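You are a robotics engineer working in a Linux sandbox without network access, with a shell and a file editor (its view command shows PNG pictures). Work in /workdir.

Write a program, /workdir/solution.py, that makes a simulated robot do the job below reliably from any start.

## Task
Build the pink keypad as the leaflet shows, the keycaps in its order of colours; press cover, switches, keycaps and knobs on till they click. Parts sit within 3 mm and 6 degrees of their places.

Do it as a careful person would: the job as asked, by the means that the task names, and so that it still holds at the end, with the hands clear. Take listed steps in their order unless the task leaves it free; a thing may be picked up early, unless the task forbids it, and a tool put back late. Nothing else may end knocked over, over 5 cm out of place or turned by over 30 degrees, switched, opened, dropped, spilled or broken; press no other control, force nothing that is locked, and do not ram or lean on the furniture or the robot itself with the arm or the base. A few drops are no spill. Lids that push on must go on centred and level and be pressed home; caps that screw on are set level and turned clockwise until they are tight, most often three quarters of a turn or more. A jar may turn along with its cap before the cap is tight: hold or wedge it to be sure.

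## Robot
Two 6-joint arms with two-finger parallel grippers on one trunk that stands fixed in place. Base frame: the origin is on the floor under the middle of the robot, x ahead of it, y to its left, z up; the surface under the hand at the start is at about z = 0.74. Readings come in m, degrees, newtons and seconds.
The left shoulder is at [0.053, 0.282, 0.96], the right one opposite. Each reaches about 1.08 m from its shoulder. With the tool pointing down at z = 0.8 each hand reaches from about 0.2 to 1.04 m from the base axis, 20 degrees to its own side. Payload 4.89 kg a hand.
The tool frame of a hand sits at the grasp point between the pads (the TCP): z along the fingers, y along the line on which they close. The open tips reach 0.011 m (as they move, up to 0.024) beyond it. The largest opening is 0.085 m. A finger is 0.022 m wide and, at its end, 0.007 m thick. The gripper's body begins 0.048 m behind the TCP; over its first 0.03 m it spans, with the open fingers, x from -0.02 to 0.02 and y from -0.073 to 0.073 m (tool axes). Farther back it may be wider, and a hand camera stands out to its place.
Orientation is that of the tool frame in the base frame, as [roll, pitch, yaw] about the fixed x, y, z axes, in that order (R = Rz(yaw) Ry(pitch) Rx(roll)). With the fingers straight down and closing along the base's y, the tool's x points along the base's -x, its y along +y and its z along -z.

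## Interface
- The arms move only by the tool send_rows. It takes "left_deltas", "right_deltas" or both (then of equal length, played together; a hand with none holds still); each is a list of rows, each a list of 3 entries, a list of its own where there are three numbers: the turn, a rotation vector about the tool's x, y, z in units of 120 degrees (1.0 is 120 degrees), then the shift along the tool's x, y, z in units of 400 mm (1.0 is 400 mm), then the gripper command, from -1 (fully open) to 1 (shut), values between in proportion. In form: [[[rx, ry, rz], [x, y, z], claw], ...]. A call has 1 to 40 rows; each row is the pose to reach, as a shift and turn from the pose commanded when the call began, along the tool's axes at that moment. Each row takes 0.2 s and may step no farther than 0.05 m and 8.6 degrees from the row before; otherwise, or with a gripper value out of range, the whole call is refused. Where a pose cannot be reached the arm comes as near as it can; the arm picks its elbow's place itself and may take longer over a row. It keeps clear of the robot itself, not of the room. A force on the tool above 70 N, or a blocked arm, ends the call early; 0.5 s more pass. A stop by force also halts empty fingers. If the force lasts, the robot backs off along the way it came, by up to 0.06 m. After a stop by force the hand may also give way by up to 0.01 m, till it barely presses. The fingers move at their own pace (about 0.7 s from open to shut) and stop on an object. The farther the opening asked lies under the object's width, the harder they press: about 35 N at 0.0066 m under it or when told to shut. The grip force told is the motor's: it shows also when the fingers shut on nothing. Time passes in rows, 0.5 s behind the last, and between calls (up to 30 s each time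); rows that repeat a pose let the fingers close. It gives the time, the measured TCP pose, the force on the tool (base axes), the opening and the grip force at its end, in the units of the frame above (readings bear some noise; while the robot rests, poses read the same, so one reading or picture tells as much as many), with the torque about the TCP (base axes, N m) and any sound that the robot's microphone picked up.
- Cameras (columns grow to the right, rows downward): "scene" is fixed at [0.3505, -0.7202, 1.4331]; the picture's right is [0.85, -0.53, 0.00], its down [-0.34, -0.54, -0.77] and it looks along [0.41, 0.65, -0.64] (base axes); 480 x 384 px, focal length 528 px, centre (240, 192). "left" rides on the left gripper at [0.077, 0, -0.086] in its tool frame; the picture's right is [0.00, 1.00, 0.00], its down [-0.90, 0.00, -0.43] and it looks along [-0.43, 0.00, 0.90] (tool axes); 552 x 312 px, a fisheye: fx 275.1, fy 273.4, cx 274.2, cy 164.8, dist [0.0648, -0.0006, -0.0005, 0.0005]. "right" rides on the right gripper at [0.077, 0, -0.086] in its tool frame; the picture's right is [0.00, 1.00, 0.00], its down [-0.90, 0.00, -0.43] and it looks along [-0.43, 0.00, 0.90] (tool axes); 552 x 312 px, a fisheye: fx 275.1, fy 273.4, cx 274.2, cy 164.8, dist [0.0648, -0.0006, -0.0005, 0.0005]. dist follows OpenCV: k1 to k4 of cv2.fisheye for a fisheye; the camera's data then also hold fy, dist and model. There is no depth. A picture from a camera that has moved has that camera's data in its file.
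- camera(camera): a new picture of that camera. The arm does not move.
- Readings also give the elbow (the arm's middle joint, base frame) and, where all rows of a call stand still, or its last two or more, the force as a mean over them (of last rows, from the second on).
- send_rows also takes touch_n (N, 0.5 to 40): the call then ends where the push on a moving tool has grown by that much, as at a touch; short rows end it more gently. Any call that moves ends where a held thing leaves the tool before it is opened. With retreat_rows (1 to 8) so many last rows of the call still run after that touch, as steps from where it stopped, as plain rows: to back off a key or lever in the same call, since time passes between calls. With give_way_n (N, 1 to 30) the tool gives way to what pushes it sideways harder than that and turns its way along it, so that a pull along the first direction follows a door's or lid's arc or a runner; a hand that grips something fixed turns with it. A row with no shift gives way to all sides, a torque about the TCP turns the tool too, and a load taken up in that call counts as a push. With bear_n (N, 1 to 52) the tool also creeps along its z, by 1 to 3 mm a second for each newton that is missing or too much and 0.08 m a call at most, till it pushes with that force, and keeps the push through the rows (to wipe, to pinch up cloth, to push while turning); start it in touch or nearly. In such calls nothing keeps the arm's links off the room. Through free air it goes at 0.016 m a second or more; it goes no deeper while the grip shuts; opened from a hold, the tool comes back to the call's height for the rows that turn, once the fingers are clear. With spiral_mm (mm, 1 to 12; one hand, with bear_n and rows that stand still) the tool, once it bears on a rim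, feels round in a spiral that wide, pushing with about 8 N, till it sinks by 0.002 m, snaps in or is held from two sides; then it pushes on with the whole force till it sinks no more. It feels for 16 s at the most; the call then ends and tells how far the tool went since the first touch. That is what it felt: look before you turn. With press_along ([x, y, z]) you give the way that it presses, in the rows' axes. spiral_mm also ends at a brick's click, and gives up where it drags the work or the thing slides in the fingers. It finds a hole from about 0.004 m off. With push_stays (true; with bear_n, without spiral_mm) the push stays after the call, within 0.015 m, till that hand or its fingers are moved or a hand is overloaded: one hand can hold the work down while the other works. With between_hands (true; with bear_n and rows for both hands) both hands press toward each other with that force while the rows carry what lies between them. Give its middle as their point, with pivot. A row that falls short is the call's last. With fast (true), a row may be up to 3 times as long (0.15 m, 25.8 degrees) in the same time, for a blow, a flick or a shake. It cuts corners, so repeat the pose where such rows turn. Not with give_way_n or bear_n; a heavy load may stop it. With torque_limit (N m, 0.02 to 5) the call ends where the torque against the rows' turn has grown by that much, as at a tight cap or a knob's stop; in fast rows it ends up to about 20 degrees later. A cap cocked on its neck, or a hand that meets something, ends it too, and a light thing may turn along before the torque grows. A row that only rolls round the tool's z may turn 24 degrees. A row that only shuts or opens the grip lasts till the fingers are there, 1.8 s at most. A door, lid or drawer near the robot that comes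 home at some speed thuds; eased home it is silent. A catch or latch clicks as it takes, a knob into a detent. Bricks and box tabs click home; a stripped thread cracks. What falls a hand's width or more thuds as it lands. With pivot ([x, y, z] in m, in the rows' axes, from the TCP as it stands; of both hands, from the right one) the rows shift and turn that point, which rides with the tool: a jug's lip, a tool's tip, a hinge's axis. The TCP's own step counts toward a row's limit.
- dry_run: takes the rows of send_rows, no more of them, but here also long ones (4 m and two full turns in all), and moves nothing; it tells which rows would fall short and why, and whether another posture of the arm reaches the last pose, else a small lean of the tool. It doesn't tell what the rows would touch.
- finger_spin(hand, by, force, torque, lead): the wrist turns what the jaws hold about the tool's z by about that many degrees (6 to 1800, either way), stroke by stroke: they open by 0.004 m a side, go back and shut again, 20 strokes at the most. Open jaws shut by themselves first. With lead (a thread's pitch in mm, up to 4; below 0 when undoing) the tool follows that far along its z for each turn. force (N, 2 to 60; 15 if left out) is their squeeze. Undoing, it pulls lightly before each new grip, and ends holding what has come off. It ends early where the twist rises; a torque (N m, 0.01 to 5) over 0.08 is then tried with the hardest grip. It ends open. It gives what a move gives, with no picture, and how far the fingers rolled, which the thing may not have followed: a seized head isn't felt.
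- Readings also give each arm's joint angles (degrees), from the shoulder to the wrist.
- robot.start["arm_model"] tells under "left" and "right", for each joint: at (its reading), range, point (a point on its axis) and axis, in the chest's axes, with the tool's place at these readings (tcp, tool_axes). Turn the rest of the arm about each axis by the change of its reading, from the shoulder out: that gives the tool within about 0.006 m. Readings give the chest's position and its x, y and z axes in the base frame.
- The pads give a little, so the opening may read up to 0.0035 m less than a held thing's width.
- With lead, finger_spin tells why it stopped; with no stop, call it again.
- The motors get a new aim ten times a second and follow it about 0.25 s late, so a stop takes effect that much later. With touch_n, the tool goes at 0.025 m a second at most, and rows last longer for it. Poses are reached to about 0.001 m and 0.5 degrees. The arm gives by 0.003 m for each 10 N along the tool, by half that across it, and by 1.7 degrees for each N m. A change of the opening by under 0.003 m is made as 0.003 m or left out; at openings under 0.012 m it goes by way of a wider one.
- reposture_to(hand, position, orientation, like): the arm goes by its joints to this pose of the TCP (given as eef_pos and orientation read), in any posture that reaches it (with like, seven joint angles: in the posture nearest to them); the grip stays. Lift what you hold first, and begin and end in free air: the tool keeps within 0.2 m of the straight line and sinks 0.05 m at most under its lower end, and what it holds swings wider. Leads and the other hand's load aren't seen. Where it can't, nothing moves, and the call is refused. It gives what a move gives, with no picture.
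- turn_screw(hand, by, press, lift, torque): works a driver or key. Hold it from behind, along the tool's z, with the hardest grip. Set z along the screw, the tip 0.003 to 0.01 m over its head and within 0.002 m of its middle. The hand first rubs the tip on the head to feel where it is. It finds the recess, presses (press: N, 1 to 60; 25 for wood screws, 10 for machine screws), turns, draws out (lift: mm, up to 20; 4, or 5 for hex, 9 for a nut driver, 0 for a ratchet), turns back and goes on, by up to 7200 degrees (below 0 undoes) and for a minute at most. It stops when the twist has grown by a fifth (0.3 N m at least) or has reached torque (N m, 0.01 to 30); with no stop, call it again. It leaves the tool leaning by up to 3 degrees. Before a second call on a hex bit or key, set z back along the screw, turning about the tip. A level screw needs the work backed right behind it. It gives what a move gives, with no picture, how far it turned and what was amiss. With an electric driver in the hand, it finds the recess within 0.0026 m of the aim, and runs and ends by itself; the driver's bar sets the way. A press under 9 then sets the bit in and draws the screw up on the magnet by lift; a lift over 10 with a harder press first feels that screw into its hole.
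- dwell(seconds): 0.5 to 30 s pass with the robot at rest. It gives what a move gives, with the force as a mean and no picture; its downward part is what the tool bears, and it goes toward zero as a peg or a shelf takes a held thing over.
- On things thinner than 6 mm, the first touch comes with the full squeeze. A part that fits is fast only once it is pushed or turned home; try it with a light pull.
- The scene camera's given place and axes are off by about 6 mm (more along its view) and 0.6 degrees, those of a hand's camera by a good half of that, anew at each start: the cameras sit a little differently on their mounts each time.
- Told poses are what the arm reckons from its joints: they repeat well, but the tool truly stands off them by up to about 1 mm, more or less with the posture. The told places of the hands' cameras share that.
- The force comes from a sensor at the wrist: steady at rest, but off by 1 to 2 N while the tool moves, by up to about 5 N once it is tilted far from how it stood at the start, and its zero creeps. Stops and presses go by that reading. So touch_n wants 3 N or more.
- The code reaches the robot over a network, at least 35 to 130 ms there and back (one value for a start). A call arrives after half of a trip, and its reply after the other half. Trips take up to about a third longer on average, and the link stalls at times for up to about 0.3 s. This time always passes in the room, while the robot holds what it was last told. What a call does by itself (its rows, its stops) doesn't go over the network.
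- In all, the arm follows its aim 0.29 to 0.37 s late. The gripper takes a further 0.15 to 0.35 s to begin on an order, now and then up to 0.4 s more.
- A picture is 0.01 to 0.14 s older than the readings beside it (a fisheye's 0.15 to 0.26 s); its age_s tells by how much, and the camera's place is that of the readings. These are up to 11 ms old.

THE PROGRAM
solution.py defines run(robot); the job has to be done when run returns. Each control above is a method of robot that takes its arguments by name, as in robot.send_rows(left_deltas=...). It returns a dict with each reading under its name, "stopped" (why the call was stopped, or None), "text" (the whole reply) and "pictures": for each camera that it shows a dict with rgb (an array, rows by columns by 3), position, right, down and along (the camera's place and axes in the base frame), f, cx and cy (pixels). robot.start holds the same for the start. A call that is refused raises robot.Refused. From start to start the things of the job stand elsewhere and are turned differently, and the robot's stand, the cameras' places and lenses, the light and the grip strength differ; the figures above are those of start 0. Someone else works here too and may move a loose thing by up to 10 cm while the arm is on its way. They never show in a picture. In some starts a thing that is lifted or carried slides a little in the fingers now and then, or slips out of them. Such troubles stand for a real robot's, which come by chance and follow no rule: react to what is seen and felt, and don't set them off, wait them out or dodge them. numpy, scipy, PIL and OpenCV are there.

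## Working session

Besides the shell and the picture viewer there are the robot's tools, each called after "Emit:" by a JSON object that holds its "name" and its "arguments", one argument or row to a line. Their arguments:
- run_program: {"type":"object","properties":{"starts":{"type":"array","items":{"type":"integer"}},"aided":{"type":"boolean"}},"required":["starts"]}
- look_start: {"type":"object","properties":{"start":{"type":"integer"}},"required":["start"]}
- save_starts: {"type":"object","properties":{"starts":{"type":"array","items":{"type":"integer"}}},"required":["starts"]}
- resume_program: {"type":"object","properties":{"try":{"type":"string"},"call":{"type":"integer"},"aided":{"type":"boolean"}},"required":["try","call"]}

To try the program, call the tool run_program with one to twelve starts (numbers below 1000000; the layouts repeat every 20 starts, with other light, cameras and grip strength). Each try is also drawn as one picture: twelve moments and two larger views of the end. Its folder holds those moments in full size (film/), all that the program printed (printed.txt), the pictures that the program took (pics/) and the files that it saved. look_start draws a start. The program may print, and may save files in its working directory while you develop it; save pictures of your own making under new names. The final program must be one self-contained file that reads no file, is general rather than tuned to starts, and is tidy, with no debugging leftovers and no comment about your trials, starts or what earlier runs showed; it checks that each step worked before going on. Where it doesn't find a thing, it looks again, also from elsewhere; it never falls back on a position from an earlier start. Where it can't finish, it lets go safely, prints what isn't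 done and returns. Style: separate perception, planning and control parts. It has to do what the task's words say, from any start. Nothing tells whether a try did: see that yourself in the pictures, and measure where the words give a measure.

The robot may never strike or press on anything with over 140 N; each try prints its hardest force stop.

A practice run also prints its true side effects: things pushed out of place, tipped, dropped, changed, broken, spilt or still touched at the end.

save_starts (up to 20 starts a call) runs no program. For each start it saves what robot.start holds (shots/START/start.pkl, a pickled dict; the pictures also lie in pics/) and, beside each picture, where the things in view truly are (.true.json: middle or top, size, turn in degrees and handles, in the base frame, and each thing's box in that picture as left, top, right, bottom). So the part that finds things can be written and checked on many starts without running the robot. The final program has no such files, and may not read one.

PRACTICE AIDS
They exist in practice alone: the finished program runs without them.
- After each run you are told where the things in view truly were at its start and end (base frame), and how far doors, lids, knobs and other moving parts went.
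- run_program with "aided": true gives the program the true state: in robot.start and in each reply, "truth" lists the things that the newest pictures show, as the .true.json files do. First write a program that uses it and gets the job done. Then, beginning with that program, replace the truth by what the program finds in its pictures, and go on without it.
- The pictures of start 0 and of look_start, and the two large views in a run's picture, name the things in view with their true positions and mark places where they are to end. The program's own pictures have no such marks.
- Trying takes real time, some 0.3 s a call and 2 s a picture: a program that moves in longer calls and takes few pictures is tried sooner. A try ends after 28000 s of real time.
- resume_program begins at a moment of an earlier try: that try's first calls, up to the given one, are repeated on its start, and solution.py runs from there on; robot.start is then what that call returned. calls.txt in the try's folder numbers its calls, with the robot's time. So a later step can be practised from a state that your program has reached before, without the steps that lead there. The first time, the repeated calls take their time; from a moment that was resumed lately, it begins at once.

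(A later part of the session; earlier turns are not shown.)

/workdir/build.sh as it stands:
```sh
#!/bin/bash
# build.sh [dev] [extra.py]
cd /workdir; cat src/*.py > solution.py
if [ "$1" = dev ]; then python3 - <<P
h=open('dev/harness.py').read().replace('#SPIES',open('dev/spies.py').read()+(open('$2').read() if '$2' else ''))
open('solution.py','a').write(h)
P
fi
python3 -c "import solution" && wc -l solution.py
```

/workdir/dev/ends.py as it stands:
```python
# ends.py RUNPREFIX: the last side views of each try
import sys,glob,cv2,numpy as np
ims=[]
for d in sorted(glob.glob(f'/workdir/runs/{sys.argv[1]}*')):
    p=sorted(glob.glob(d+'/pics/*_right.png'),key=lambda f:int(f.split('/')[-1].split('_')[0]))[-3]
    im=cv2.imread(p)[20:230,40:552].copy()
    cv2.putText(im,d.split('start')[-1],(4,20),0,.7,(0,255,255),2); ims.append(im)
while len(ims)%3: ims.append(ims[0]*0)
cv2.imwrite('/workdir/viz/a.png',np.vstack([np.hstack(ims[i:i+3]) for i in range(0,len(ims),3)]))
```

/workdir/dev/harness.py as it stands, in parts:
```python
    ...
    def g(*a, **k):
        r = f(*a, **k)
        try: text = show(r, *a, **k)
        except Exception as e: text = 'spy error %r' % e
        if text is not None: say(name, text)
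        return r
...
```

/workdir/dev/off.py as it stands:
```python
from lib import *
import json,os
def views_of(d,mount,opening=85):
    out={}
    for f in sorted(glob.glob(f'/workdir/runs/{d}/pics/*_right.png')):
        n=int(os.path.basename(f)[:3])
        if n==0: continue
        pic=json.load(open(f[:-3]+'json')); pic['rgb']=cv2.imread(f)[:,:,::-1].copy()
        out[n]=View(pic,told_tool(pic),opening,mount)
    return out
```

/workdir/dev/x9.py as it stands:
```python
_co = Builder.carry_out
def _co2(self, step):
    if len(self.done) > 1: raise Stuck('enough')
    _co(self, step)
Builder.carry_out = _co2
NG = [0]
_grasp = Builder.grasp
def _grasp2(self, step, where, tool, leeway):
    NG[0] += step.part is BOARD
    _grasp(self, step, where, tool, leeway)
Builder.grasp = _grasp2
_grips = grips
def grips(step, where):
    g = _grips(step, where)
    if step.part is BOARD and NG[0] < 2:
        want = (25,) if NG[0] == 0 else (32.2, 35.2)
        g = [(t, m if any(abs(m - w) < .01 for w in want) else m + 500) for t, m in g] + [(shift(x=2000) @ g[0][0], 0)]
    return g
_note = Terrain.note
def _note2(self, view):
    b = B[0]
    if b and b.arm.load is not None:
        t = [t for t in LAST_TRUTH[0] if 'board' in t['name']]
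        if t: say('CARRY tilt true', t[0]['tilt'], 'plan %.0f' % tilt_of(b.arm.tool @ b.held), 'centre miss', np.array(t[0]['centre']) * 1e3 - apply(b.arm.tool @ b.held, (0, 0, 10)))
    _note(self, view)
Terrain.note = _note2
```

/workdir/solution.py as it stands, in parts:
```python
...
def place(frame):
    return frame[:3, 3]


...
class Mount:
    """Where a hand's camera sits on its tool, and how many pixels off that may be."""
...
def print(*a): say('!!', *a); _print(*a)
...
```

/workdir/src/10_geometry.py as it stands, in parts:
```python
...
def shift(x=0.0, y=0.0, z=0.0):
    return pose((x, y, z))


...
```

```bash
cd /workdir && for d in runs/045_*; do echo $d; grep "CARRY\|best_grip\|!!\|close_estimate board\|=== board" $d/trace.txt | sed 1d | cut -c1-150; done
```

```text
runs/045_start41
[292 c165 v75] !! Stopped because no board was found. Not done: board, cover, switch, switch, switch, switch, switch, switch, white keycap, yellow key
[311 c167 v75] !! END done 1 real 207
runs/045_start42
[148 c88 v35] close_estimate board [492.7  182.41 747.73] yaw -167.1 tilt 21.1 moved 0.9 true d[-0.7   4.59] foot 0.74 tilt 23
[148 c88 v35] best_grip yaw -167 makeshift 25 strain 0
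[151 c90 v36] close_estimate board [492.82 183.5  747.9 ] yaw -167.3 tilt 22.5 moved 1.1 true d[-0.82  3.5 ] foot 0.74 tilt 23
[151 c90 v36] best_grip yaw -167 makeshift 25 strain 0
[171 c100 v38] CARRY tilt true 1 plan 0 centre miss [-0.27 -0.68 -0.37]
[200 c114 v43] close_estimate board [ 450.16 -234.97  739.66] yaw -137.3 tilt 0.2 moved 0.1 true d[-0.16 -0.03] foot 0.74 tilt 0
[200 c114 v43] best_grip yaw -47 makeshift 32.2 strain 0
[202 c116 v44] close_estimate board [ 450.44 -235.21  739.39] yaw -137.3 tilt 0.5 moved 0.4 true d[-0.44  0.21] foot 0.74 tilt 0
[202 c116 v44] best_grip yaw -47 makeshift 32.2 strain 0
[211 c124 v46] CARRY tilt true 1 plan 0 centre miss [-0.56  0.78  1.14]
[241 c138 v51] close_estimate board [ 450.11 -234.92  740.2 ] yaw -137.5 tilt 0.2 moved 0.3 true d[-0.11 -0.08] foot 0.74 tilt 0
[241 c138 v51] best_grip yaw -48 makeshift 0 strain 0
[278 c162 v58] install === board 0 done
[278 c162 v58] !! Stopped because enough. Not done: cover, switch, switch, switch, switch, switch, switch, white keycap, yellow keycap, teal keycap, p
[282 c164 v58] !! END done 2 real 155
runs/045_start46
[147 c86 v35] close_estimate board [750.69 131.57 745.22] yaw -57.4 tilt 1.8 moved 0.6 true d[ 0.31 -0.57] foot 0.74 tilt 3
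[147 c86 v35] best_grip yaw -57 makeshift 25 strain 0
[158 c94 v37] CARRY tilt true 4 plan 0 centre miss [ 0.37 -0.06 -7.08]
[183 c108 v42] close_estimate board [399.73  65.64 739.04] yaw -26.9 tilt 0.6 moved 0.4 true d[ 0.27 -0.64] foot 0.74 tilt 0
[183 c108 v42] best_grip yaw 63 makeshift 32.2 strain 0
[192 c116 v44] CARRY tilt true 1 plan 0 centre miss [ 0.32 -1.    0.98]
[226 c132 v49] close_estimate board [399.69  64.69 739.93] yaw -26.9 tilt 0.4 moved 0.8 true d[ 0.31 -0.69] foot 0.74 tilt 0
[226 c132 v49] best_grip yaw -117 makeshift 0 strain 0
[297 c174 v60] install === board 0 done
[297 c174 v60] !! Stopped because enough. Not done: cover, switch, switch, switch, switch, switch, switch, white keycap, yellow keycap, teal keycap, p
[302 c176 v60] !! END done 2 real 163
runs/045_start52
[144 c89 v35] close_estimate board [ 609.08 -150.22  751.94] yaw 72.0 tilt 0.3 moved 0.3 true d[-0.08  0.22] foot 0.751 tilt 0
[144 c89 v35] best_grip yaw -108 makeshift 25 strain 0
[146 c91 v36] close_estimate board [ 608.65 -149.9   751.01] yaw 71.8 tilt 1.0 moved 0.5 true d[ 0.35 -0.1 ] foot 0.751 tilt 0
[146 c91 v36] best_grip yaw -108 makeshift 25 strain 0
[148 c93 v37] close_estimate board [ 608.97 -150.14  751.86] yaw 72.0 tilt 0.7 moved 0.4 true d[0.03 0.14] foot 0.751 tilt 0
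[148 c93 v37] best_grip yaw -108 makeshift 25 strain 0
[150 c95 v38] close_estimate board [ 608.63 -149.87  749.58] yaw 71.9 tilt 1.1 moved 0.4 true d[ 0.37 -0.13] foot 0.751 tilt 0
[150 c95 v38] best_grip yaw -108 makeshift 25 strain 0
[161 c103 v40] CARRY tilt true 1 plan 0 centre miss [ 0.03 -0.77  1.61]
[163 c105 v41] CARRY tilt true 1 plan 0 centre miss [-0.17 -0.06  1.27]
[169 c108 v42] CARRY tilt true 1 plan 0 centre miss [0.36 0.25 0.87]
[267 c178 v73] !! Stopped because no board was found. Not done: board, cover, switch, switch, switch, switch, switch, switch, white keycap, yellow key
[275 c181 v73] !! END done 1 real 160
runs/045_start55
[128 c82 v33] close_estimate board [589.94 225.03 739.82] yaw -152.8 tilt 0.6 moved 0.4 true d[ 0.06 -0.03] foot 0.74 tilt 0
[128 c82 v33] best_grip yaw 27 makeshift 25 strain 0
[139 c91 v35] CARRY tilt true 1 plan 0 centre miss [ 0.38  0.49 -0.27]
[164 c103 v39] close_estimate board [ 415.14 -169.11  739.99] yaw -152.5 tilt 0.5 moved 0.6 true d[-0.14 -0.89] foot 0.74 tilt 0
[164 c103 v39] best_grip yaw -62 makeshift 32.2 strain 0
[166 c105 v40] close_estimate board [ 415.44 -169.72  739.47] yaw -152.5 tilt 0.5 moved 0.7 true d[-0.44 -0.28] foot 0.74 tilt 0
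[166 c105 v40] best_grip yaw -62 makeshift 32.2 strain 0
[176 c113 v42] CARRY tilt true 1 plan 0 centre miss [-0.21 -0.13  0.31]
[177 c115 v43] CARRY tilt true 1 plan 0 centre miss [ 0.29 -0.23  0.71]
[201 c127 v47] close_estimate board [ 399.84 -155.44  739.93] yaw -152.1 tilt 0.7 moved 0.6 true d[0.16 0.44] foot 0.74 tilt 0
[201 c127 v47] best_grip yaw -62 makeshift 0 strain 0
[235 c151 v54] install === board 0 done
[235 c151 v54] !! Stopped because enough. Not done: cover, switch, switch, switch, switch, switch, switch, white keycap, yellow keycap, teal keycap, p
[240 c153 v54] !! END done 2 real 127
```

```bash
cd /workdir && python3 - <<'P'
p='dev/x9.py'; s=open(p).read()
s=s.replace("g = [(t, m if any(abs(m - w) < .01 for w in want) else m + 500) for t, m in g] + [(shift(x=2000) @ g[0][0], 0)]",
"g = [(t, m if any(abs(m - w) < .01 for w in want) else m + 30 if m else Z(60)) for t, m in g]")
s="class Z(float):\n    def __bool__(self): return False\n"+s
open(p,'w').write(s)
P
./build.sh dev dev/x9.py
```

```text
2052 solution.py
```

Emit:
{"name": "run_program", "arguments": {
  "starts": [41,52],
  "aided": true
}}

```text
start 41: the program ran to its end; ended at 273 s after 161 calls; force stops 0; side effects: none; picture: runs/046_start41/film.png
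truly, at the start (base frame, m): keypad case middle [0.661, -0.071, 0.75], turned -91.0 degrees; keypad battery middle [0.409, -0.23, 0.745], turned 129.0 degrees; keypad board middle [0.468, -0.046, 0.759], turned -111.0 degrees; keypad cover middle [0.587, -0.079, 0.746], turned -91.0 degrees; key switch middle [0.734, -0.105, 0.748], turned -24.0 degrees; white keycap middle [0.686, -0.296, 0.745], turned 42.0 degrees; key switch middle [0.782, -0.052, 0.748], turned -72.0 degrees; yellow keycap middle [0.798, -0.301, 0.745], turned 5.0 degrees; key switch middle [0.62, 0.21, 0.748], turned -177.0 degrees; teal keycap middle [0.833, -0.346, 0.745], turned 145.0 degrees; key switch middle [0.386, 0.063, 0.748], turned -160.0 degrees; purple keycap middle [0.619, -0.256, 0.745], turned 84.0 degrees; key switch middle [0.717, 0.082, 0.748], turned 43.0 degrees; red keycap middle [0.676, -0.218, 0.745], turned 104.0 degrees; green keycap middle [0.7, -0.369, 0.745], turned 30.0 degrees; silver knob middle [0.743, -0.191, 0.748], turned 45.0 degrees
truly, at the end (base frame, m): keypad case middle [0.661, -0.071, 0.75], turned -91.0 degrees; keypad battery middle [0.664, -0.07, 0.75], turned -90.0 degrees; keypad board middle [0.664, -0.071, 0.766], turned -90.0 degrees; keypad cover middle [0.587, -0.079, 0.746], turned -91.0 degrees; key switch middle [0.734, -0.105, 0.748], turned -24.0 degrees; white keycap middle [0.686, -0.296, 0.745], turned 42.0 degrees; key switch middle [0.782, -0.052, 0.748], turned -72.0 degrees; yellow keycap middle [0.798, -0.301, 0.745], turned 5.0 degrees; key switch middle [0.62, 0.21, 0.748], turned -177.0 degrees; teal keycap middle [0.833, -0.346, 0.745], turned 145.0 degrees; key switch middle [0.386, 0.063, 0.748], turned -160.0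 degrees; purple keycap middle [0.619, -0.256, 0.745], turned 84.0 degrees; key switch middle [0.717, 0.082, 0.748], turned 43.0 degrees; red keycap middle [0.676, -0.218, 0.745], turned 104.0 degrees; key switch middle [0.437, -0.115, 0.748], turned 33.0 degrees; green keycap middle [0.7, -0.369, 0.745], turned 30.0 degrees
Stopped because enough. Not done: cover, switch, switch, switch, switch, switch, switch, white keycap, yellow keycap, teal keycap, purple keycap, red keycap, green keycap, knob, knob.
END done 2 real 132

start 52: the program ran to its end; ended at 318 s after 202 calls; force stops 0; side effects: none; picture: runs/046_start52/film.png
truly, at the start (base frame, m): keypad case middle [0.716, -0.18, 0.75], turned -86.0 degrees; keypad battery middle [0.824, -0.194, 0.745], turned 61.0 degrees; keypad board middle [0.609, -0.15, 0.761], turned 72.0 degrees; keypad cover middle [0.619, -0.178, 0.746], turned -89.0 degrees; key switch middle [0.663, 0.224, 0.748], turned -91.0 degrees; white keycap middle [0.502, -0.21, 0.745], turned -100.0 degrees; key switch middle [0.686, -0.005, 0.748], turned -138.0 degrees; yellow keycap middle [0.857, -0.4, 0.745], turned -6.0 degrees; key switch middle [0.722, 0.018, 0.748], turned -176.0 degrees; teal keycap middle [0.895, -0.422, 0.745], turned -29.0 degrees; key switch middle [0.619, 0.156, 0.748], turned -140.0 degrees; purple keycap middle [0.544, -0.322, 0.745], turned -21.0 degrees; key switch middle [0.488, -0.056, 0.748], turned 162.0 degrees; red keycap middle [0.833, -0.271, 0.745], turned 13.0 degrees; key switch middle [0.801, -0.097, 0.748], turned 169.0 degrees; green keycap middle [0.45, -0.327, 0.745], turned 41.0 degrees
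truly, at the end (base frame, m): keypad case middle [0.716, -0.18, 0.75], turned -86.0 degrees; keypad battery middle [0.718, -0.18, 0.75], turned 94.0 degrees; keypad board middle [0.718, -0.18, 0.766], turned -87.0 degrees; keypad cover middle [0.619, -0.178, 0.745], turned -89.0 degrees; key switch middle [0.663, 0.224, 0.748], turned -91.0 degrees; white keycap middle [0.502, -0.21, 0.745], turned -100.0 degrees; key switch middle [0.686, -0.005, 0.748], turned -138.0 degrees; yellow keycap middle [0.857, -0.4, 0.745], turned -6.0 degrees; key switch middle [0.722, 0.018, 0.748], turned -176.0 degrees; teal keycap middle [0.895, -0.422, 0.745], turned -29.0 degrees; key switch middle [0.619, 0.156, 0.748], turned -140.0 degrees; purple keycap middle [0.544, -0.322, 0.745], turned -21.0 degrees; key switch middle [0.488, -0.056, 0.748], turned 162.0 degrees; red keycap middle [0.833, -0.271, 0.745], turned 13.0 degrees; key switch middle [0.801, -0.097, 0.748], turned 169.0 degrees; green keycap middle [0.45, -0.327, 0.745], turned 41.0 degrees
Stopped because enough. Not done: cover, switch, switch, switch, switch, switch, switch, white keycap, yellow keycap, teal keycap, purple keycap, red keycap, green keycap, knob, knob.
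END done 2 real 159
```

```bash
cd /workdir && for d in runs/046_*; do echo $d; grep "CARRY\|best_grip\|!!\|=== board" $d/trace.txt | sed 1d | cut -c1-110; done
```

```text
runs/046_start41
[153 c90 v37] best_grip yaw -111 makeshift 25 strain 0
[164 c98 v39] CARRY tilt true 2 plan 0 centre miss [-0.05 -0.41 -2.62]
[192 c112 v44] best_grip yaw -21 makeshift 32.2 strain 0
[203 c120 v46] CARRY tilt true 1 plan 0 centre miss [-0.4   0.44  0.25]
[225 c132 v50] best_grip yaw -81 makeshift 0 strain 0
[268 c159 v57] install === board 0 done
[268 c159 v57] !! Stopped because enough. Not done: cover, switch, switch, switch, switch, switch, switch, whi
[273 c161 v57] !! END done 2 real 132
runs/046_start52
[136 c86 v35] best_grip yaw -108 makeshift 25 strain 0
[138 c88 v36] best_grip yaw -108 makeshift 25 strain 0
[141 c90 v37] best_grip yaw -108 makeshift 25 strain 0
[143 c92 v38] best_grip yaw -108 makeshift 25 strain 0
[146 c94 v39] best_grip yaw -108 makeshift 25 strain 0
[187 c122 v53] best_grip yaw -108 makeshift 25 strain 0
[189 c124 v54] best_grip yaw -108 makeshift 25 strain 0
[200 c132 v56] CARRY tilt true 1 plan 0 centre miss [-0.88  0.58  0.19]
[202 c134 v57] CARRY tilt true 2 plan 1 centre miss [-0.82  0.01  0.71]
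[208 c137 v58] CARRY tilt true 1 plan 0 centre miss [-0.28 -0.66  0.29]
[210 c139 v59] CARRY tilt true 1 plan 0 centre miss [ 0.53 -0.42  0.14]
[240 c154 v64] best_grip yaw -18 makeshift 32.2 strain 0
[250 c162 v66] CARRY tilt true 1 plan 0 centre miss [ 0.47 -0.6  -0.68]
[278 c176 v71] best_grip yaw -18 makeshift 0 strain 0
[313 c200 v78] install === board 0 done
[313 c200 v78] !! Stopped because enough. Not done: cover, switch, switch, switch, switch, switch, switch, whi
[318 c202 v78] !! END done 2 real 159
```

```bash
cd /workdir && rm -rf /tmp/src_v6 && cp -r src /tmp/src_v6 && ./build.sh && awk 'length>120{print FILENAME": "FNR}' solution.py; grep -c "harness\|truth" solution.py
```

```text
1927 solution.py
0
```

Emit:
{"name": "run_program", "arguments": {
  "starts": [140,141,142,143,144,145,146,147,148,149]
}}

```text
start 140: the program ran to its end; ended at 998 s after 633 calls; force stops 0; side effects: none; picture: runs/047_start140/film.png
truly, at the start (base frame, m): keypad case middle [0.704, -0.101, 0.75], turned -88.0 degrees; keypad battery middle [0.728, -0.279, 0.745], turned -3.0 degrees; keypad board middle [0.531, 0.033, 0.75], turned -145.0 degrees; keypad cover middle [0.62, -0.1, 0.746], turned -90.0 degrees; key switch middle [0.655, 0.107, 0.748], turned 141.0 degrees; white keycap middle [0.505, -0.113, 0.745], turned 86.0 degrees; key switch middle [0.706, 0.045, 0.748], turned 89.0 degrees; yellow keycap middle [0.547, -0.111, 0.745], turned 161.0 degrees; key switch middle [0.672, 0.063, 0.748], turned -24.0 degrees; teal keycap middle [0.931, -0.373, 0.745], turned -1.0 degrees; key switch middle [0.829, 0.213, 0.748], turned -95.0 degrees; purple keycap middle [0.682, -0.336, 0.745], turned 155.0 degrees; key switch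 middle [0.768, -0.027, 0.748], turned -71.0 degrees; red keycap middle [0.555, -0.066, 0.745], turned 157.0 degrees; key switch middle [0.752, 0.071, 0.748], turned -104.0 degrees; green keycap middle [0.779, -0.212, 0.745], turned 73.0 degrees
truly, at the end (base frame, m): keypad case middle [0.714, -0.15, 0.75], turned -87.0 degrees; keypad battery middle [0.716, -0.15, 0.75], turned -87.0 degrees; keypad board middle [0.716, -0.15, 0.766], turned -87.0 degrees; keypad cover middle [0.716, -0.15, 0.758], turned -87.0 degrees; key switch middle [0.713, -0.095, 0.766], turned -177.0 degrees; white keycap middle [0.713, -0.095, 0.775], turned -91.0 degrees; key switch middle [0.717, -0.161, 0.766], turned -87.0 degrees; yellow keycap middle [0.714, -0.117, 0.775], turned 165.0 degrees; key switch middle [0.716, -0.139, 0.766], turned 4.0 degrees; teal keycap middle [0.716, -0.139, 0.775], turned 32.0 degrees; key switch middle [0.718, -0.183, 0.766], turned -87.0 degrees; purple keycap middle [0.717, -0.161, 0.775], turned -22.0 degrees; key switch middle [0.714, -0.117, 0.766], turned -87.0 degrees; red keycap middle [0.718, -0.183, 0.775], turned 161.0 degrees; key switch middle [0.719, -0.205, 0.766], turned -87.0 degrees; green keycap middle [0.719, -0.205, 0.775], turned 77.0 degrees
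battery: the fingers met something
battery: the arm fell short

start 141: the program ran to its end; ended at 971 s after 597 calls; force stops 0; side effects: none; picture: runs/047_start141/film.png
truly, at the start (base frame, m): keypad case middle [0.661, -0.071, 0.75], turned -91.0 degrees; keypad battery middle [0.409, -0.23, 0.745], turned 129.0 degrees; keypad board middle [0.468, -0.046, 0.759], turned -111.0 degrees; keypad cover middle [0.587, -0.079, 0.746], turned -91.0 degrees; key switch middle [0.734, -0.105, 0.748], turned -24.0 degrees; white keycap middle [0.686, -0.296, 0.745], turned 42.0 degrees; key switch middle [0.782, -0.052, 0.748], turned -72.0 degrees; yellow keycap middle [0.798, -0.301, 0.745], turned 5.0 degrees; key switch middle [0.62, 0.21, 0.748], turned -177.0 degrees; teal keycap middle [0.833, -0.346, 0.745], turned 145.0 degrees; key switch middle [0.386, 0.063, 0.748], turned -160.0 degrees; purple keycap middle [0.619, -0.256, 0.745], turned 84.0 degrees; key switch middle [0.717, 0.082, 0.748], turned 43.0 degrees; red keycap middle [0.676, -0.218, 0.745], turned 104.0 degrees; green keycap middle [0.7, -0.369, 0.745], turned 30.0 degrees; silver knob middle [0.743, -0.191, 0.748], turned 45.0 degrees
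truly, at the end (base frame, m): keypad case middle [0.662, -0.07, 0.75], turned -91.0 degrees; keypad battery middle [0.664, -0.07, 0.75], turned 89.0 degrees; keypad board middle [0.664, -0.07, 0.766], turned -91.0 degrees; keypad cover middle [0.664, -0.07, 0.758], turned -91.0 degrees; key switch middle [0.665, -0.059, 0.766], turned -1.0 degrees; white keycap middle [0.665, -0.015, 0.775], turned -139.0 degrees; key switch middle [0.665, -0.037, 0.766], turned -90.0 degrees; yellow keycap middle [0.665, -0.037, 0.775], turned -32.0 degrees; key switch middle [0.665, -0.015, 0.766], turned 179.0 degrees; teal keycap middle [0.665, -0.059, 0.775], turned -126.0 degrees; key switch middle [0.664, -0.081, 0.766], turned 0.0 degrees; purple keycap middle [0.664, -0.081, 0.775], turned -99.0 degrees; key switch middle [0.664, -0.103, 0.766], turned -1.0 degrees; red keycap middle [0.664, -0.103, 0.775], turned 102.0 degrees; green keycap middle [0.663, -0.125, 0.775], turned 29.0 degrees; silver knob middle [0.662, -0.153, 0.775], turned -136.0 degrees
switch: it slipped out of the fingers

start 142: the program ran to its end; ended at 876 s after 537 calls; force stops 0; side effects: none; picture: runs/047_start142/film.png
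truly, at the start (base frame, m): keypad case middle [0.692, -0.068, 0.75], turned -94.0 degrees; keypad battery middle [0.786, -0.266, 0.745], turned 0.0 degrees; keypad board middle [0.492, 0.187, 0.757], turned -167.0 degrees; keypad cover middle [0.492, 0.006, 0.746], turned 79.0 degrees; key switch middle [0.719, -0.26, 0.748], turned 137.0 degrees; white keycap middle [0.986, -0.302, 0.745], turned -14.0 degrees; key switch middle [0.816, -0.06, 0.748], turned -14.0 degrees; yellow keycap middle [0.59, -0.267, 0.745], turned -85.0 degrees; key switch middle [0.747, 0.084, 0.748], turned 32.0 degrees; teal keycap middle [0.798, -0.205, 0.745], turned -157.0 degrees; key switch middle [0.547, 0.17, 0.748], turned -38.0 degrees; purple keycap middle [0.851, -0.292, 0.745], turned 115.0 degrees; key switch middle [0.495, 0.163, 0.748], turned 12.0 degrees; red keycap middle [0.616, -0.143, 0.745], turned 38.0 degrees; key switch middle [0.503, 0.288, 0.748], turned 115.0 degrees; green keycap middle [0.753, -0.221, 0.745], turned -89.0 degrees
truly, at the end (base frame, m): keypad case middle [0.694, -0.064, 0.75], turned -93.0 degrees; keypad battery middle [0.697, -0.065, 0.75], turned 87.0 degrees; keypad board middle [0.697, -0.064, 0.766], turned -92.0 degrees; keypad cover middle [0.696, -0.064, 0.758], turned -93.0 degrees; key switch middle [0.699, -0.01, 0.766], turned -2.0 degrees; white keycap middle [0.699, -0.01, 0.775], turned 88.0 degrees; key switch middle [0.697, -0.053, 0.766], turned -3.0 degrees; yellow keycap middle [0.698, -0.032, 0.775], turned -99.0 degrees; key switch middle [0.698, -0.032, 0.766], turned -3.0 degrees; teal keycap middle [0.697, -0.053, 0.775], turned -159.0 degrees; key switch middle [0.695, -0.097, 0.766], turned -93.0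 degrees; purple keycap middle [0.696, -0.075, 0.775], turned -98.0 degrees; key switch middle [0.694, -0.119, 0.766], turned -3.0 degrees; red keycap middle [0.695, -0.097, 0.775], turned 35.0 degrees; key switch middle [0.696, -0.075, 0.766], turned -93.0 degrees; green keycap middle [0.694, -0.119, 0.775], turned -92.0 degrees

start 143: the program ran to its end; ended at 988 s after 585 calls; force stops 0; side effects: none; picture: runs/047_start143/film.png
truly, at the start (base frame, m): keypad case middle [0.752, -0.121, 0.75], turned -86.0 degrees; keypad battery middle [0.94, -0.377, 0.745], turned -160.0 degrees; keypad board middle [0.722, 0.099, 0.753], turned -19.0 degrees; keypad cover middle [0.671, -0.079, 0.746], turned -90.0 degrees; key switch middle [0.834, -0.055, 0.748], turned -157.0 degrees; white keycap middle [0.578, -0.123, 0.745], turned 97.0 degrees; key switch middle [0.523, 0.114, 0.748], turned 89.0 degrees; yellow keycap middle [0.752, -0.34, 0.745], turned 167.0 degrees; key switch middle [0.728, 0.193, 0.748], turned -18.0 degrees; teal keycap middle [0.865, -0.115, 0.745], turned 167.0 degrees; key switch middle [0.575, -0.233, 0.748], turned -112.0 degrees; purple keycap middle [0.837, -0.256, 0.745], turned -10.0 degrees; key switch middle [0.67, 0.157, 0.748], turned 40.0 degrees; red keycap middle [0.713, -0.386, 0.745], turned 81.0 degrees; key switch middle [0.847, -0.188, 0.748], turned -85.0 degrees; green keycap middle [0.845, -0.357, 0.745], turned 106.0 degrees
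truly, at the end (base frame, m): keypad case middle [0.752, -0.12, 0.75], turned -86.0 degrees; keypad battery middle [0.755, -0.12, 0.75], turned 94.0 degrees; keypad board middle [0.754, -0.12, 0.766], turned -86.0 degrees; keypad cover middle [0.755, -0.12, 0.758], turned -86.0 degrees; key switch middle [0.757, -0.153, 0.766], turned -176.0 degrees; white keycap middle [0.751, -0.065, 0.775], turned -80.0 degrees; key switch middle [0.751, -0.065, 0.766], turned 3.0 degrees; yellow keycap middle [0.752, -0.087, 0.775], turned 171.0 degrees; key switch middle [0.754, -0.109, 0.766], turned -86.0 degrees; teal keycap middle [0.754, -0.109, 0.775], turned 171.0 degrees; key switch middle [0.752, -0.087, 0.766], turned -87.0 degrees; purple keycap middle [0.755, -0.131, 0.775], turned -125.0 degrees; key switch middle [0.755, -0.131, 0.766], turned -176.0 degrees; red keycap middle [0.757, -0.153, 0.775], turned 85.0 degrees; key switch middle [0.758, -0.175, 0.766], turned -86.0 degrees; green keycap middle [0.758, -0.175, 0.775], turned 95.0 degrees
switch: it slipped out of the fingers

start 144: the program ran to its end; ended at 824 s after 519 calls; force stops 0; side effects: none; picture: runs/047_start144/film.png
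truly, at the start (base frame, m): keypad case middle [0.759, -0.054, 0.75], turned 89.0 degrees; keypad battery middle [0.746, -0.205, 0.745], turned -108.0 degrees; keypad board middle [0.67, 0.166, 0.75], turned -179.0 degrees; keypad cover middle [0.554, -0.062, 0.746], turned -8.0 degrees; key switch middle [0.703, 0.062, 0.748], turned 133.0 degrees; white keycap middle [0.85, -0.267, 0.745], turned 64.0 degrees; key switch middle [0.841, 0.161, 0.748], turned 52.0 degrees; yellow keycap middle [0.675, -0.27, 0.745], turned -41.0 degrees; key switch middle [0.863, -0.073, 0.748], turned 157.0 degrees; teal keycap middle [0.721, -0.307, 0.745], turned 30.0 degrees; key switch middle [0.631, 0.087, 0.748], turned -139.0 degrees; purple keycap middle [0.951, -0.383, 0.745], turned -91.0 degrees; key switch middle [0.674, -0.143, 0.748], turned 177.0 degrees; red keycap middle [0.881, -0.343, 0.745], turned 108.0 degrees; key switch middle [0.696, 0.019, 0.748], turned -87.0 degrees; green keycap middle [0.58, -0.164, 0.745], turned -30.0 degrees
truly, at the end (base frame, m): keypad case middle [0.76, -0.054, 0.75], turned 89.0 degrees; keypad battery middle [0.758, -0.054, 0.75], turned 89.0 degrees; keypad board middle [0.757, -0.054, 0.766], turned 89.0 degrees; keypad cover middle [0.758, -0.054, 0.758], turned 89.0 degrees; key switch middle [0.758, -0.043, 0.766], turned -91.0 degrees; white keycap middle [0.756, -0.109, 0.775], turned -124.0 degrees; key switch middle [0.757, -0.065, 0.766], turned -2.0 degrees; yellow keycap middle [0.757, -0.087, 0.775], turned -124.0 degrees; teal keycap middle [0.757, -0.065, 0.775], turned 29.0 degrees; key switch middle [0.759, 0.001, 0.766], turned 179.0 degrees; purple keycap middle [0.758, -0.043, 0.775], turned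 73.0 degrees; key switch middle [0.757, -0.087, 0.766], turned 179.0 degrees; red keycap middle [0.758, -0.021, 0.775], turned 61.0 degrees; key switch middle [0.756, -0.109, 0.766], turned -91.0 degrees; green keycap middle [0.759, 0.001, 0.775], turned -32.0 degrees; silver knob middle [0.755, -0.137, 0.775], turned -95.0 degrees

start 145: the program ran to its end; ended at 771 s after 495 calls; force stops 0; side effects: none; picture: runs/047_start145/film.png
truly, at the start (base frame, m): keypad case middle [0.593, -0.134, 0.75], turned -92.0 degrees; keypad battery middle [0.675, -0.343, 0.745], turned 27.0 degrees; keypad board middle [0.446, 0.09, 0.75], turned 179.0 degrees; keypad cover middle [0.409, -0.152, 0.746], turned -105.0 degrees; key switch middle [0.57, 0.067, 0.748], turned 165.0 degrees; white keycap middle [0.615, -0.289, 0.745], turned 140.0 degrees; key switch middle [0.663, 0.116, 0.748], turned 145.0 degrees; yellow keycap middle [0.546, -0.382, 0.745], turned 76.0 degrees; key switch middle [0.523, -0.041, 0.748], turned 165.0 degrees; teal keycap middle [0.662, -0.026, 0.745], turned 153.0 degrees; key switch middle [0.632, 0.157, 0.748], turned 90.0 degrees; purple keycap middle [0.667, -0.451, 0.745], turned -121.0 degrees; key switch middle [0.71, 0.112, 0.748], turned 148.0 degrees; red keycap middle [0.691, -0.133, 0.745], turned -123.0 degrees; key switch middle [0.582, 0.002, 0.748], turned -137.0 degrees; green keycap middle [0.483, -0.382, 0.745], turned 126.0 degrees
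truly, at the end (base frame, m): keypad case middle [0.591, -0.132, 0.75], turned -92.0 degrees; keypad battery middle [0.594, -0.133, 0.75], turned 88.0 degrees; keypad board middle [0.594, -0.132, 0.766], turned -92.0 degrees; keypad cover middle [0.594, -0.132, 0.758], turned -92.0 degrees; key switch middle [0.593, -0.165, 0.766], turned 178.0 degrees; white keycap middle [0.596, -0.077, 0.775], turned -42.0 degrees; key switch middle [0.592, -0.187, 0.766], turned 178.0 degrees; yellow keycap middle [0.595, -0.099, 0.775], turned 64.0 degrees; key switch middle [0.594, -0.143, 0.766], turned -2.0 degrees; teal keycap middle [0.594, -0.121, 0.775], turned 147.0 degrees; key switch middle [0.596, -0.077, 0.766], turned 88.0 degrees; purple keycap middle [0.594, -0.143, 0.775], turned 57.0 degrees; key switch middle [0.595, -0.099, 0.766], turned 178.0 degrees; red keycap middle [0.593, -0.165, 0.775], turned -125.0 degrees; key switch middle [0.594, -0.121, 0.766], turned 178.0 degrees; green keycap middle [0.592, -0.187, 0.775], turned 124.0 degrees

start 146: the program ran to its end; ended at 777 s after 488 calls; force stops 0; side effects: none; picture: runs/047_start146/film.png
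truly, at the start (base frame, m): keypad case middle [0.685, -0.092, 0.75], turned 91.0 degrees; keypad battery middle [0.785, -0.263, 0.745], turned -14.0 degrees; keypad board middle [0.751, 0.131, 0.754], turned -58.0 degrees; keypad cover middle [0.493, 0.172, 0.746], turned 123.0 degrees; key switch middle [0.491, -0.041, 0.748], turned 70.0 degrees; white keycap middle [0.452, -0.307, 0.745], turned 102.0 degrees; key switch middle [0.652, 0.224, 0.748], turned 65.0 degrees; yellow keycap middle [0.602, 0.013, 0.745], turned -175.0 degrees; key switch middle [0.456, -0.037, 0.748], turned 156.0 degrees; teal keycap middle [0.574, -0.313, 0.745], turned 8.0 degrees; key switch middle [0.555, 0.041, 0.748], turned -144.0 degrees; purple keycap middle [0.46, -0.133, 0.745], turned -155.0 degrees; key switch middle [0.531, -0.009, 0.748], turned 170.0 degrees; red keycap middle [0.79, -0.038, 0.745], turned 171.0 degrees; key switch middle [0.575, -0.087, 0.748], turned -21.0 degrees; green keycap middle [0.657, -0.353, 0.745], turned 73.0 degrees
truly, at the end (base frame, m): keypad case middle [0.685, -0.089, 0.75], turned 91.0 degrees; keypad battery middle [0.682, -0.088, 0.75], turned 91.0 degrees; keypad board middle [0.683, -0.089, 0.766], turned 91.0 degrees; keypad cover middle [0.683, -0.089, 0.758], turned 91.0 degrees; key switch middle [0.682, -0.056, 0.766], turned 91.0 degrees; white keycap middle [0.684, -0.144, 0.775], turned -77.0 degrees; key switch middle [0.683, -0.1, 0.766], turned 91.0 degrees; yellow keycap middle [0.683, -0.122, 0.775], turned 40.0 degrees; key switch middle [0.683, -0.078, 0.766], turned 1.0 degrees; teal keycap middle [0.683, -0.1, 0.775], turned 9.0 degrees; key switch middle [0.682, -0.034, 0.766], turned -179.0 degrees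; purple keycap middle [0.683, -0.078, 0.775], turned 26.0 degrees; key switch middle [0.684, -0.144, 0.766], turned 1.0 degrees; red keycap middle [0.682, -0.056, 0.775], turned 172.0 degrees; key switch middle [0.683, -0.122, 0.766], turned 1.0 degrees; green keycap middle [0.682, -0.034, 0.775], turned 74.0 degrees

start 147: the program ran to its end; ended at 753 s after 486 calls; force stops 0; side effects: none; picture: runs/047_start147/film.png
truly, at the start (base frame, m): keypad case middle [0.609, -0.129, 0.75], turned -86.0 degrees; keypad battery middle [0.716, -0.167, 0.745], turned 40.0 degrees; keypad board middle [0.455, 0.017, 0.75], turned 18.0 degrees; keypad cover middle [0.526, -0.172, 0.746], turned -89.0 degrees; key switch middle [0.505, 0.177, 0.748], turned 152.0 degrees; white keycap middle [0.758, -0.275, 0.745], turned 38.0 degrees; key switch middle [0.389, -0.158, 0.748], turned 164.0 degrees; yellow keycap middle [0.625, -0.353, 0.745], turned -71.0 degrees; key switch middle [0.73, -0.119, 0.748], turned 175.0 degrees; teal keycap middle [0.42, -0.279, 0.745], turned -123.0 degrees; key switch middle [0.391, -0.195, 0.748], turned 154.0 degrees; purple keycap middle [0.878, -0.411, 0.745], turned 18.0 degrees; key switch middle [0.404, -0.112, 0.748], turned -40.0 degrees; red keycap middle [0.725, -0.442, 0.745], turned -128.0 degrees; key switch middle [0.564, 0.108, 0.748], turned 55.0 degrees; green keycap middle [0.449, -0.158, 0.745], turned -157.0 degrees
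truly, at the end (base frame, m): keypad case middle [0.609, -0.129, 0.75], turned -87.0 degrees; keypad battery middle [0.612, -0.128, 0.75], turned -87.0 degrees; keypad board middle [0.612, -0.129, 0.766], turned -86.0 degrees; keypad cover middle [0.612, -0.129, 0.758], turned -87.0 degrees; key switch middle [0.61, -0.096, 0.766], turned -177.0 degrees; white keycap middle [0.608, -0.074, 0.775], turned 147.0 degrees; key switch middle [0.615, -0.183, 0.766], turned -177.0 degrees; yellow keycap middle [0.61, -0.096, 0.775], turned -68.0 degrees; key switch middle [0.614, -0.162, 0.766], turned -177.0 degrees; teal keycap middle [0.611, -0.118, 0.775], turned -120.0 degrees; key switch middle [0.612, -0.14, 0.766], turned 4.0 degrees; purple keycap middle [0.612, -0.14, 0.775], turned -143.0 degrees; key switch middle [0.608, -0.074, 0.766], turned 3.0 degrees; red keycap middle [0.614, -0.162, 0.775], turned -124.0 degrees; key switch middle [0.611, -0.118, 0.766], turned 94.0 degrees; green keycap middle [0.615, -0.183, 0.775], turned -154.0 degrees

start 148: the program ran to its end; ended at 960 s after 593 calls; force stops 0; side effects: none; picture: runs/047_start148/film.png
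truly, at the start (base frame, m): keypad case middle [0.647, -0.01, 0.75], turned 88.0 degrees; keypad battery middle [0.694, -0.161, 0.745], turned -8.0 degrees; keypad board middle [0.672, 0.18, 0.75], turned -169.0 degrees; keypad cover middle [0.491, -0.165, 0.746], turned 59.0 degrees; key switch middle [0.493, 0.056, 0.748], turned 123.0 degrees; white keycap middle [0.678, -0.232, 0.745], turned -11.0 degrees; key switch middle [0.564, 0.08, 0.748], turned 50.0 degrees; yellow keycap middle [0.641, -0.351, 0.745], turned 162.0 degrees; key switch middle [0.446, -0.025, 0.748], turned 119.0 degrees; teal keycap middle [0.612, -0.216, 0.745], turned -54.0 degrees; key switch middle [0.664, 0.227, 0.748], turned -92.0 degrees; purple keycap middle [0.745, -0.073, 0.745], turned 163.0 degrees; key switch middle [0.697, 0.224, 0.748], turned -13.0 degrees; red keycap middle [0.483, -0.299, 0.745], turned -132.0 degrees; key switch middle [0.451, 0.173, 0.748], turned 130.0 degrees; green keycap middle [0.777, -0.237, 0.745], turned 153.0 degrees
truly, at the end (base frame, m): keypad case middle [0.647, -0.01, 0.75], turned 88.0 degrees; keypad battery middle [0.645, -0.01, 0.75], turned 89.0 degrees; keypad board middle [0.645, -0.01, 0.766], turned 88.0 degrees; keypad cover middle [0.645, -0.01, 0.758], turned 88.0 degrees; key switch middle [0.644, -0.043, 0.766], turned 89.0 degrees; white keycap middle [0.643, -0.065, 0.775], turned 167.0 degrees; key switch middle [0.647, 0.045, 0.766], turned 88.0 degrees; yellow keycap middle [0.644, -0.043, 0.775], turned -50.0 degrees; key switch middle [0.645, 0.001, 0.766], turned -91.0 degrees; teal keycap middle [0.645, -0.021, 0.775], turned -56.0 degrees; key switch middle [0.643, -0.065, 0.766], turned -1.0 degrees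; purple keycap middle [0.645, 0.001, 0.775], turned -18.0 degrees; key switch middle [0.646, 0.023, 0.766], turned -91.0 degrees; red keycap middle [0.646, 0.023, 0.775], turned -133.0 degrees; key switch middle [0.645, -0.021, 0.766], turned 89.0 degrees; green keycap middle [0.647, 0.045, 0.775], turned 151.0 degrees
switch: it slipped out of the fingers
knob: it slipped out of the fingers

start 149: the program ran to its end; ended at 983 s after 598 calls; force stops 0; side effects: none; picture: runs/047_start149/film.png
truly, at the start (base frame, m): keypad case middle [0.784, -0.144, 0.75], turned -88.0 degrees; keypad battery middle [0.854, -0.396, 0.745], turned -144.0 degrees; keypad board middle [0.558, 0.001, 0.75], turned -88.0 degrees; keypad cover middle [0.67, -0.149, 0.746], turned -88.0 degrees; key switch middle [0.614, 0.021, 0.748], turned 44.0 degrees; white keycap middle [0.866, -0.128, 0.745], turned -171.0 degrees; key switch middle [0.675, -0.001, 0.748], turned 147.0 degrees; yellow keycap middle [0.583, -0.335, 0.745], turned 79.0 degrees; key switch middle [0.623, 0.098, 0.748], turned 64.0 degrees; teal keycap middle [0.84, -0.305, 0.745], turned 99.0 degrees; key switch middle [0.789, 0.053, 0.748], turned -19.0 degrees; purple keycap middle [0.693, -0.303, 0.745], turned -151.0 degrees; key switch middle [0.807, 0.137, 0.748], turned -104.0 degrees; red keycap middle [0.734, 0.026, 0.745], turned -170.0 degrees; key switch middle [0.595, -0.038, 0.748], turned 169.0 degrees; green keycap middle [0.648, -0.299, 0.745], turned 90.0 degrees
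truly, at the end (base frame, m): keypad case middle [0.785, -0.143, 0.75], turned -88.0 degrees; keypad battery middle [0.788, -0.144, 0.75], turned 92.0 degrees; keypad board middle [0.787, -0.144, 0.766], turned -88.0 degrees; keypad cover middle [0.788, -0.143, 0.758], turned -88.0 degrees; key switch middle [0.786, -0.088, 0.766], turned 2.0 degrees; white keycap middle [0.786, -0.088, 0.775], turned 11.0 degrees; key switch middle [0.787, -0.11, 0.766], turned -178.0 degrees; yellow keycap middle [0.787, -0.11, 0.775], turned 84.0 degrees; key switch middle [0.788, -0.154, 0.766], turned -88.0 degrees; teal keycap middle [0.787, -0.132, 0.775], turned 101.0 degrees; key switch middle [0.789, -0.176, 0.766], turned 2.0 degrees; purple keycap middle [0.788, -0.154, 0.775], turned 30.0 degrees; key switch middle [0.787, -0.132, 0.766], turned -178.0 degrees; red keycap middle [0.789, -0.176, 0.775], turned 87.0 degrees; key switch middle [0.789, -0.198, 0.766], turned 92.0 degrees; green keycap middle [0.789, -0.198, 0.775], turned 4.0 degrees
red keycap: it slipped out of the fingers
```

```bash
cd /workdir && cp solution.py /tmp/solution_047.py; rm -f viz/a.png; python3 dev/ends.py 047; cd dev; cat > w5.py <<'P'
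from off import *
m=Mount(); V=views_of('047_start140',m); N=[n for n in sorted(V) if 55<n<215]
print(' | '.join(f'{n} {place(V[n].tool).round().astype(int).tolist()}' for n in N).replace(', ',','))
P
python3 w5.py
```

```text
56 [465,-325,986] | 59 [625,-324,985] | 61 [744,-324,986] | 63 [724,-84,986] | 66 [604,-84,985] | 68 [445,-85,985] | 70 [445,156,986] | 73 [605,155,985] | 75 [685,135,986] | 78 [726,-132,849] | 80 [758,-207,831] | 83 [756,-96,830] | 85 [698,-173,850] | 88 [814,-243,855] | 90 [772,-282,817] | 94 [728,-279,792] | 105 [464,-395,984] | 107 [625,-394,986] | 110 [744,-394,986] | 112 [724,-154,986] | 114 [604,-154,986] | 116 [444,-155,986] | 119 [445,85,985] | 121 [605,85,985] | 123 [685,66,986] | 126 [745,-265,845] | 128 [768,-289,833] | 130 [711,-289,845] | 133 [745,-312,845] | 137 [783,-266,844] | 139 [807,-291,833] | 141 [750,-290,845] | 144 [783,-314,844] | 147 [306,-311,846] | 150 [329,-335,833] | 152 [292,-351,842] | 156 [500,-359,985] | 158 [660,-360,986] | 161 [780,-360,985] | 163 [760,-119,986] | 165 [640,-120,985] | 167 [480,-120,985] | 169 [480,121,985] | 172 [640,120,985] | 174 [719,101,986] | 176 [752,-264,845] | 179 [775,-288,833] | 181 [717,-288,845] | 183 [752,-312,845] | 187 [792,-274,845] | 189 [815,-298,833] | 191 [757,-299,845] | 193 [792,-322,845] | 197 [692,-109,844] | 199 [715,-132,832] | 201 [657,-133,845] | 204 [691,-156,845] | 206 [804,-295,817] | 209 [759,-292,792]
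```

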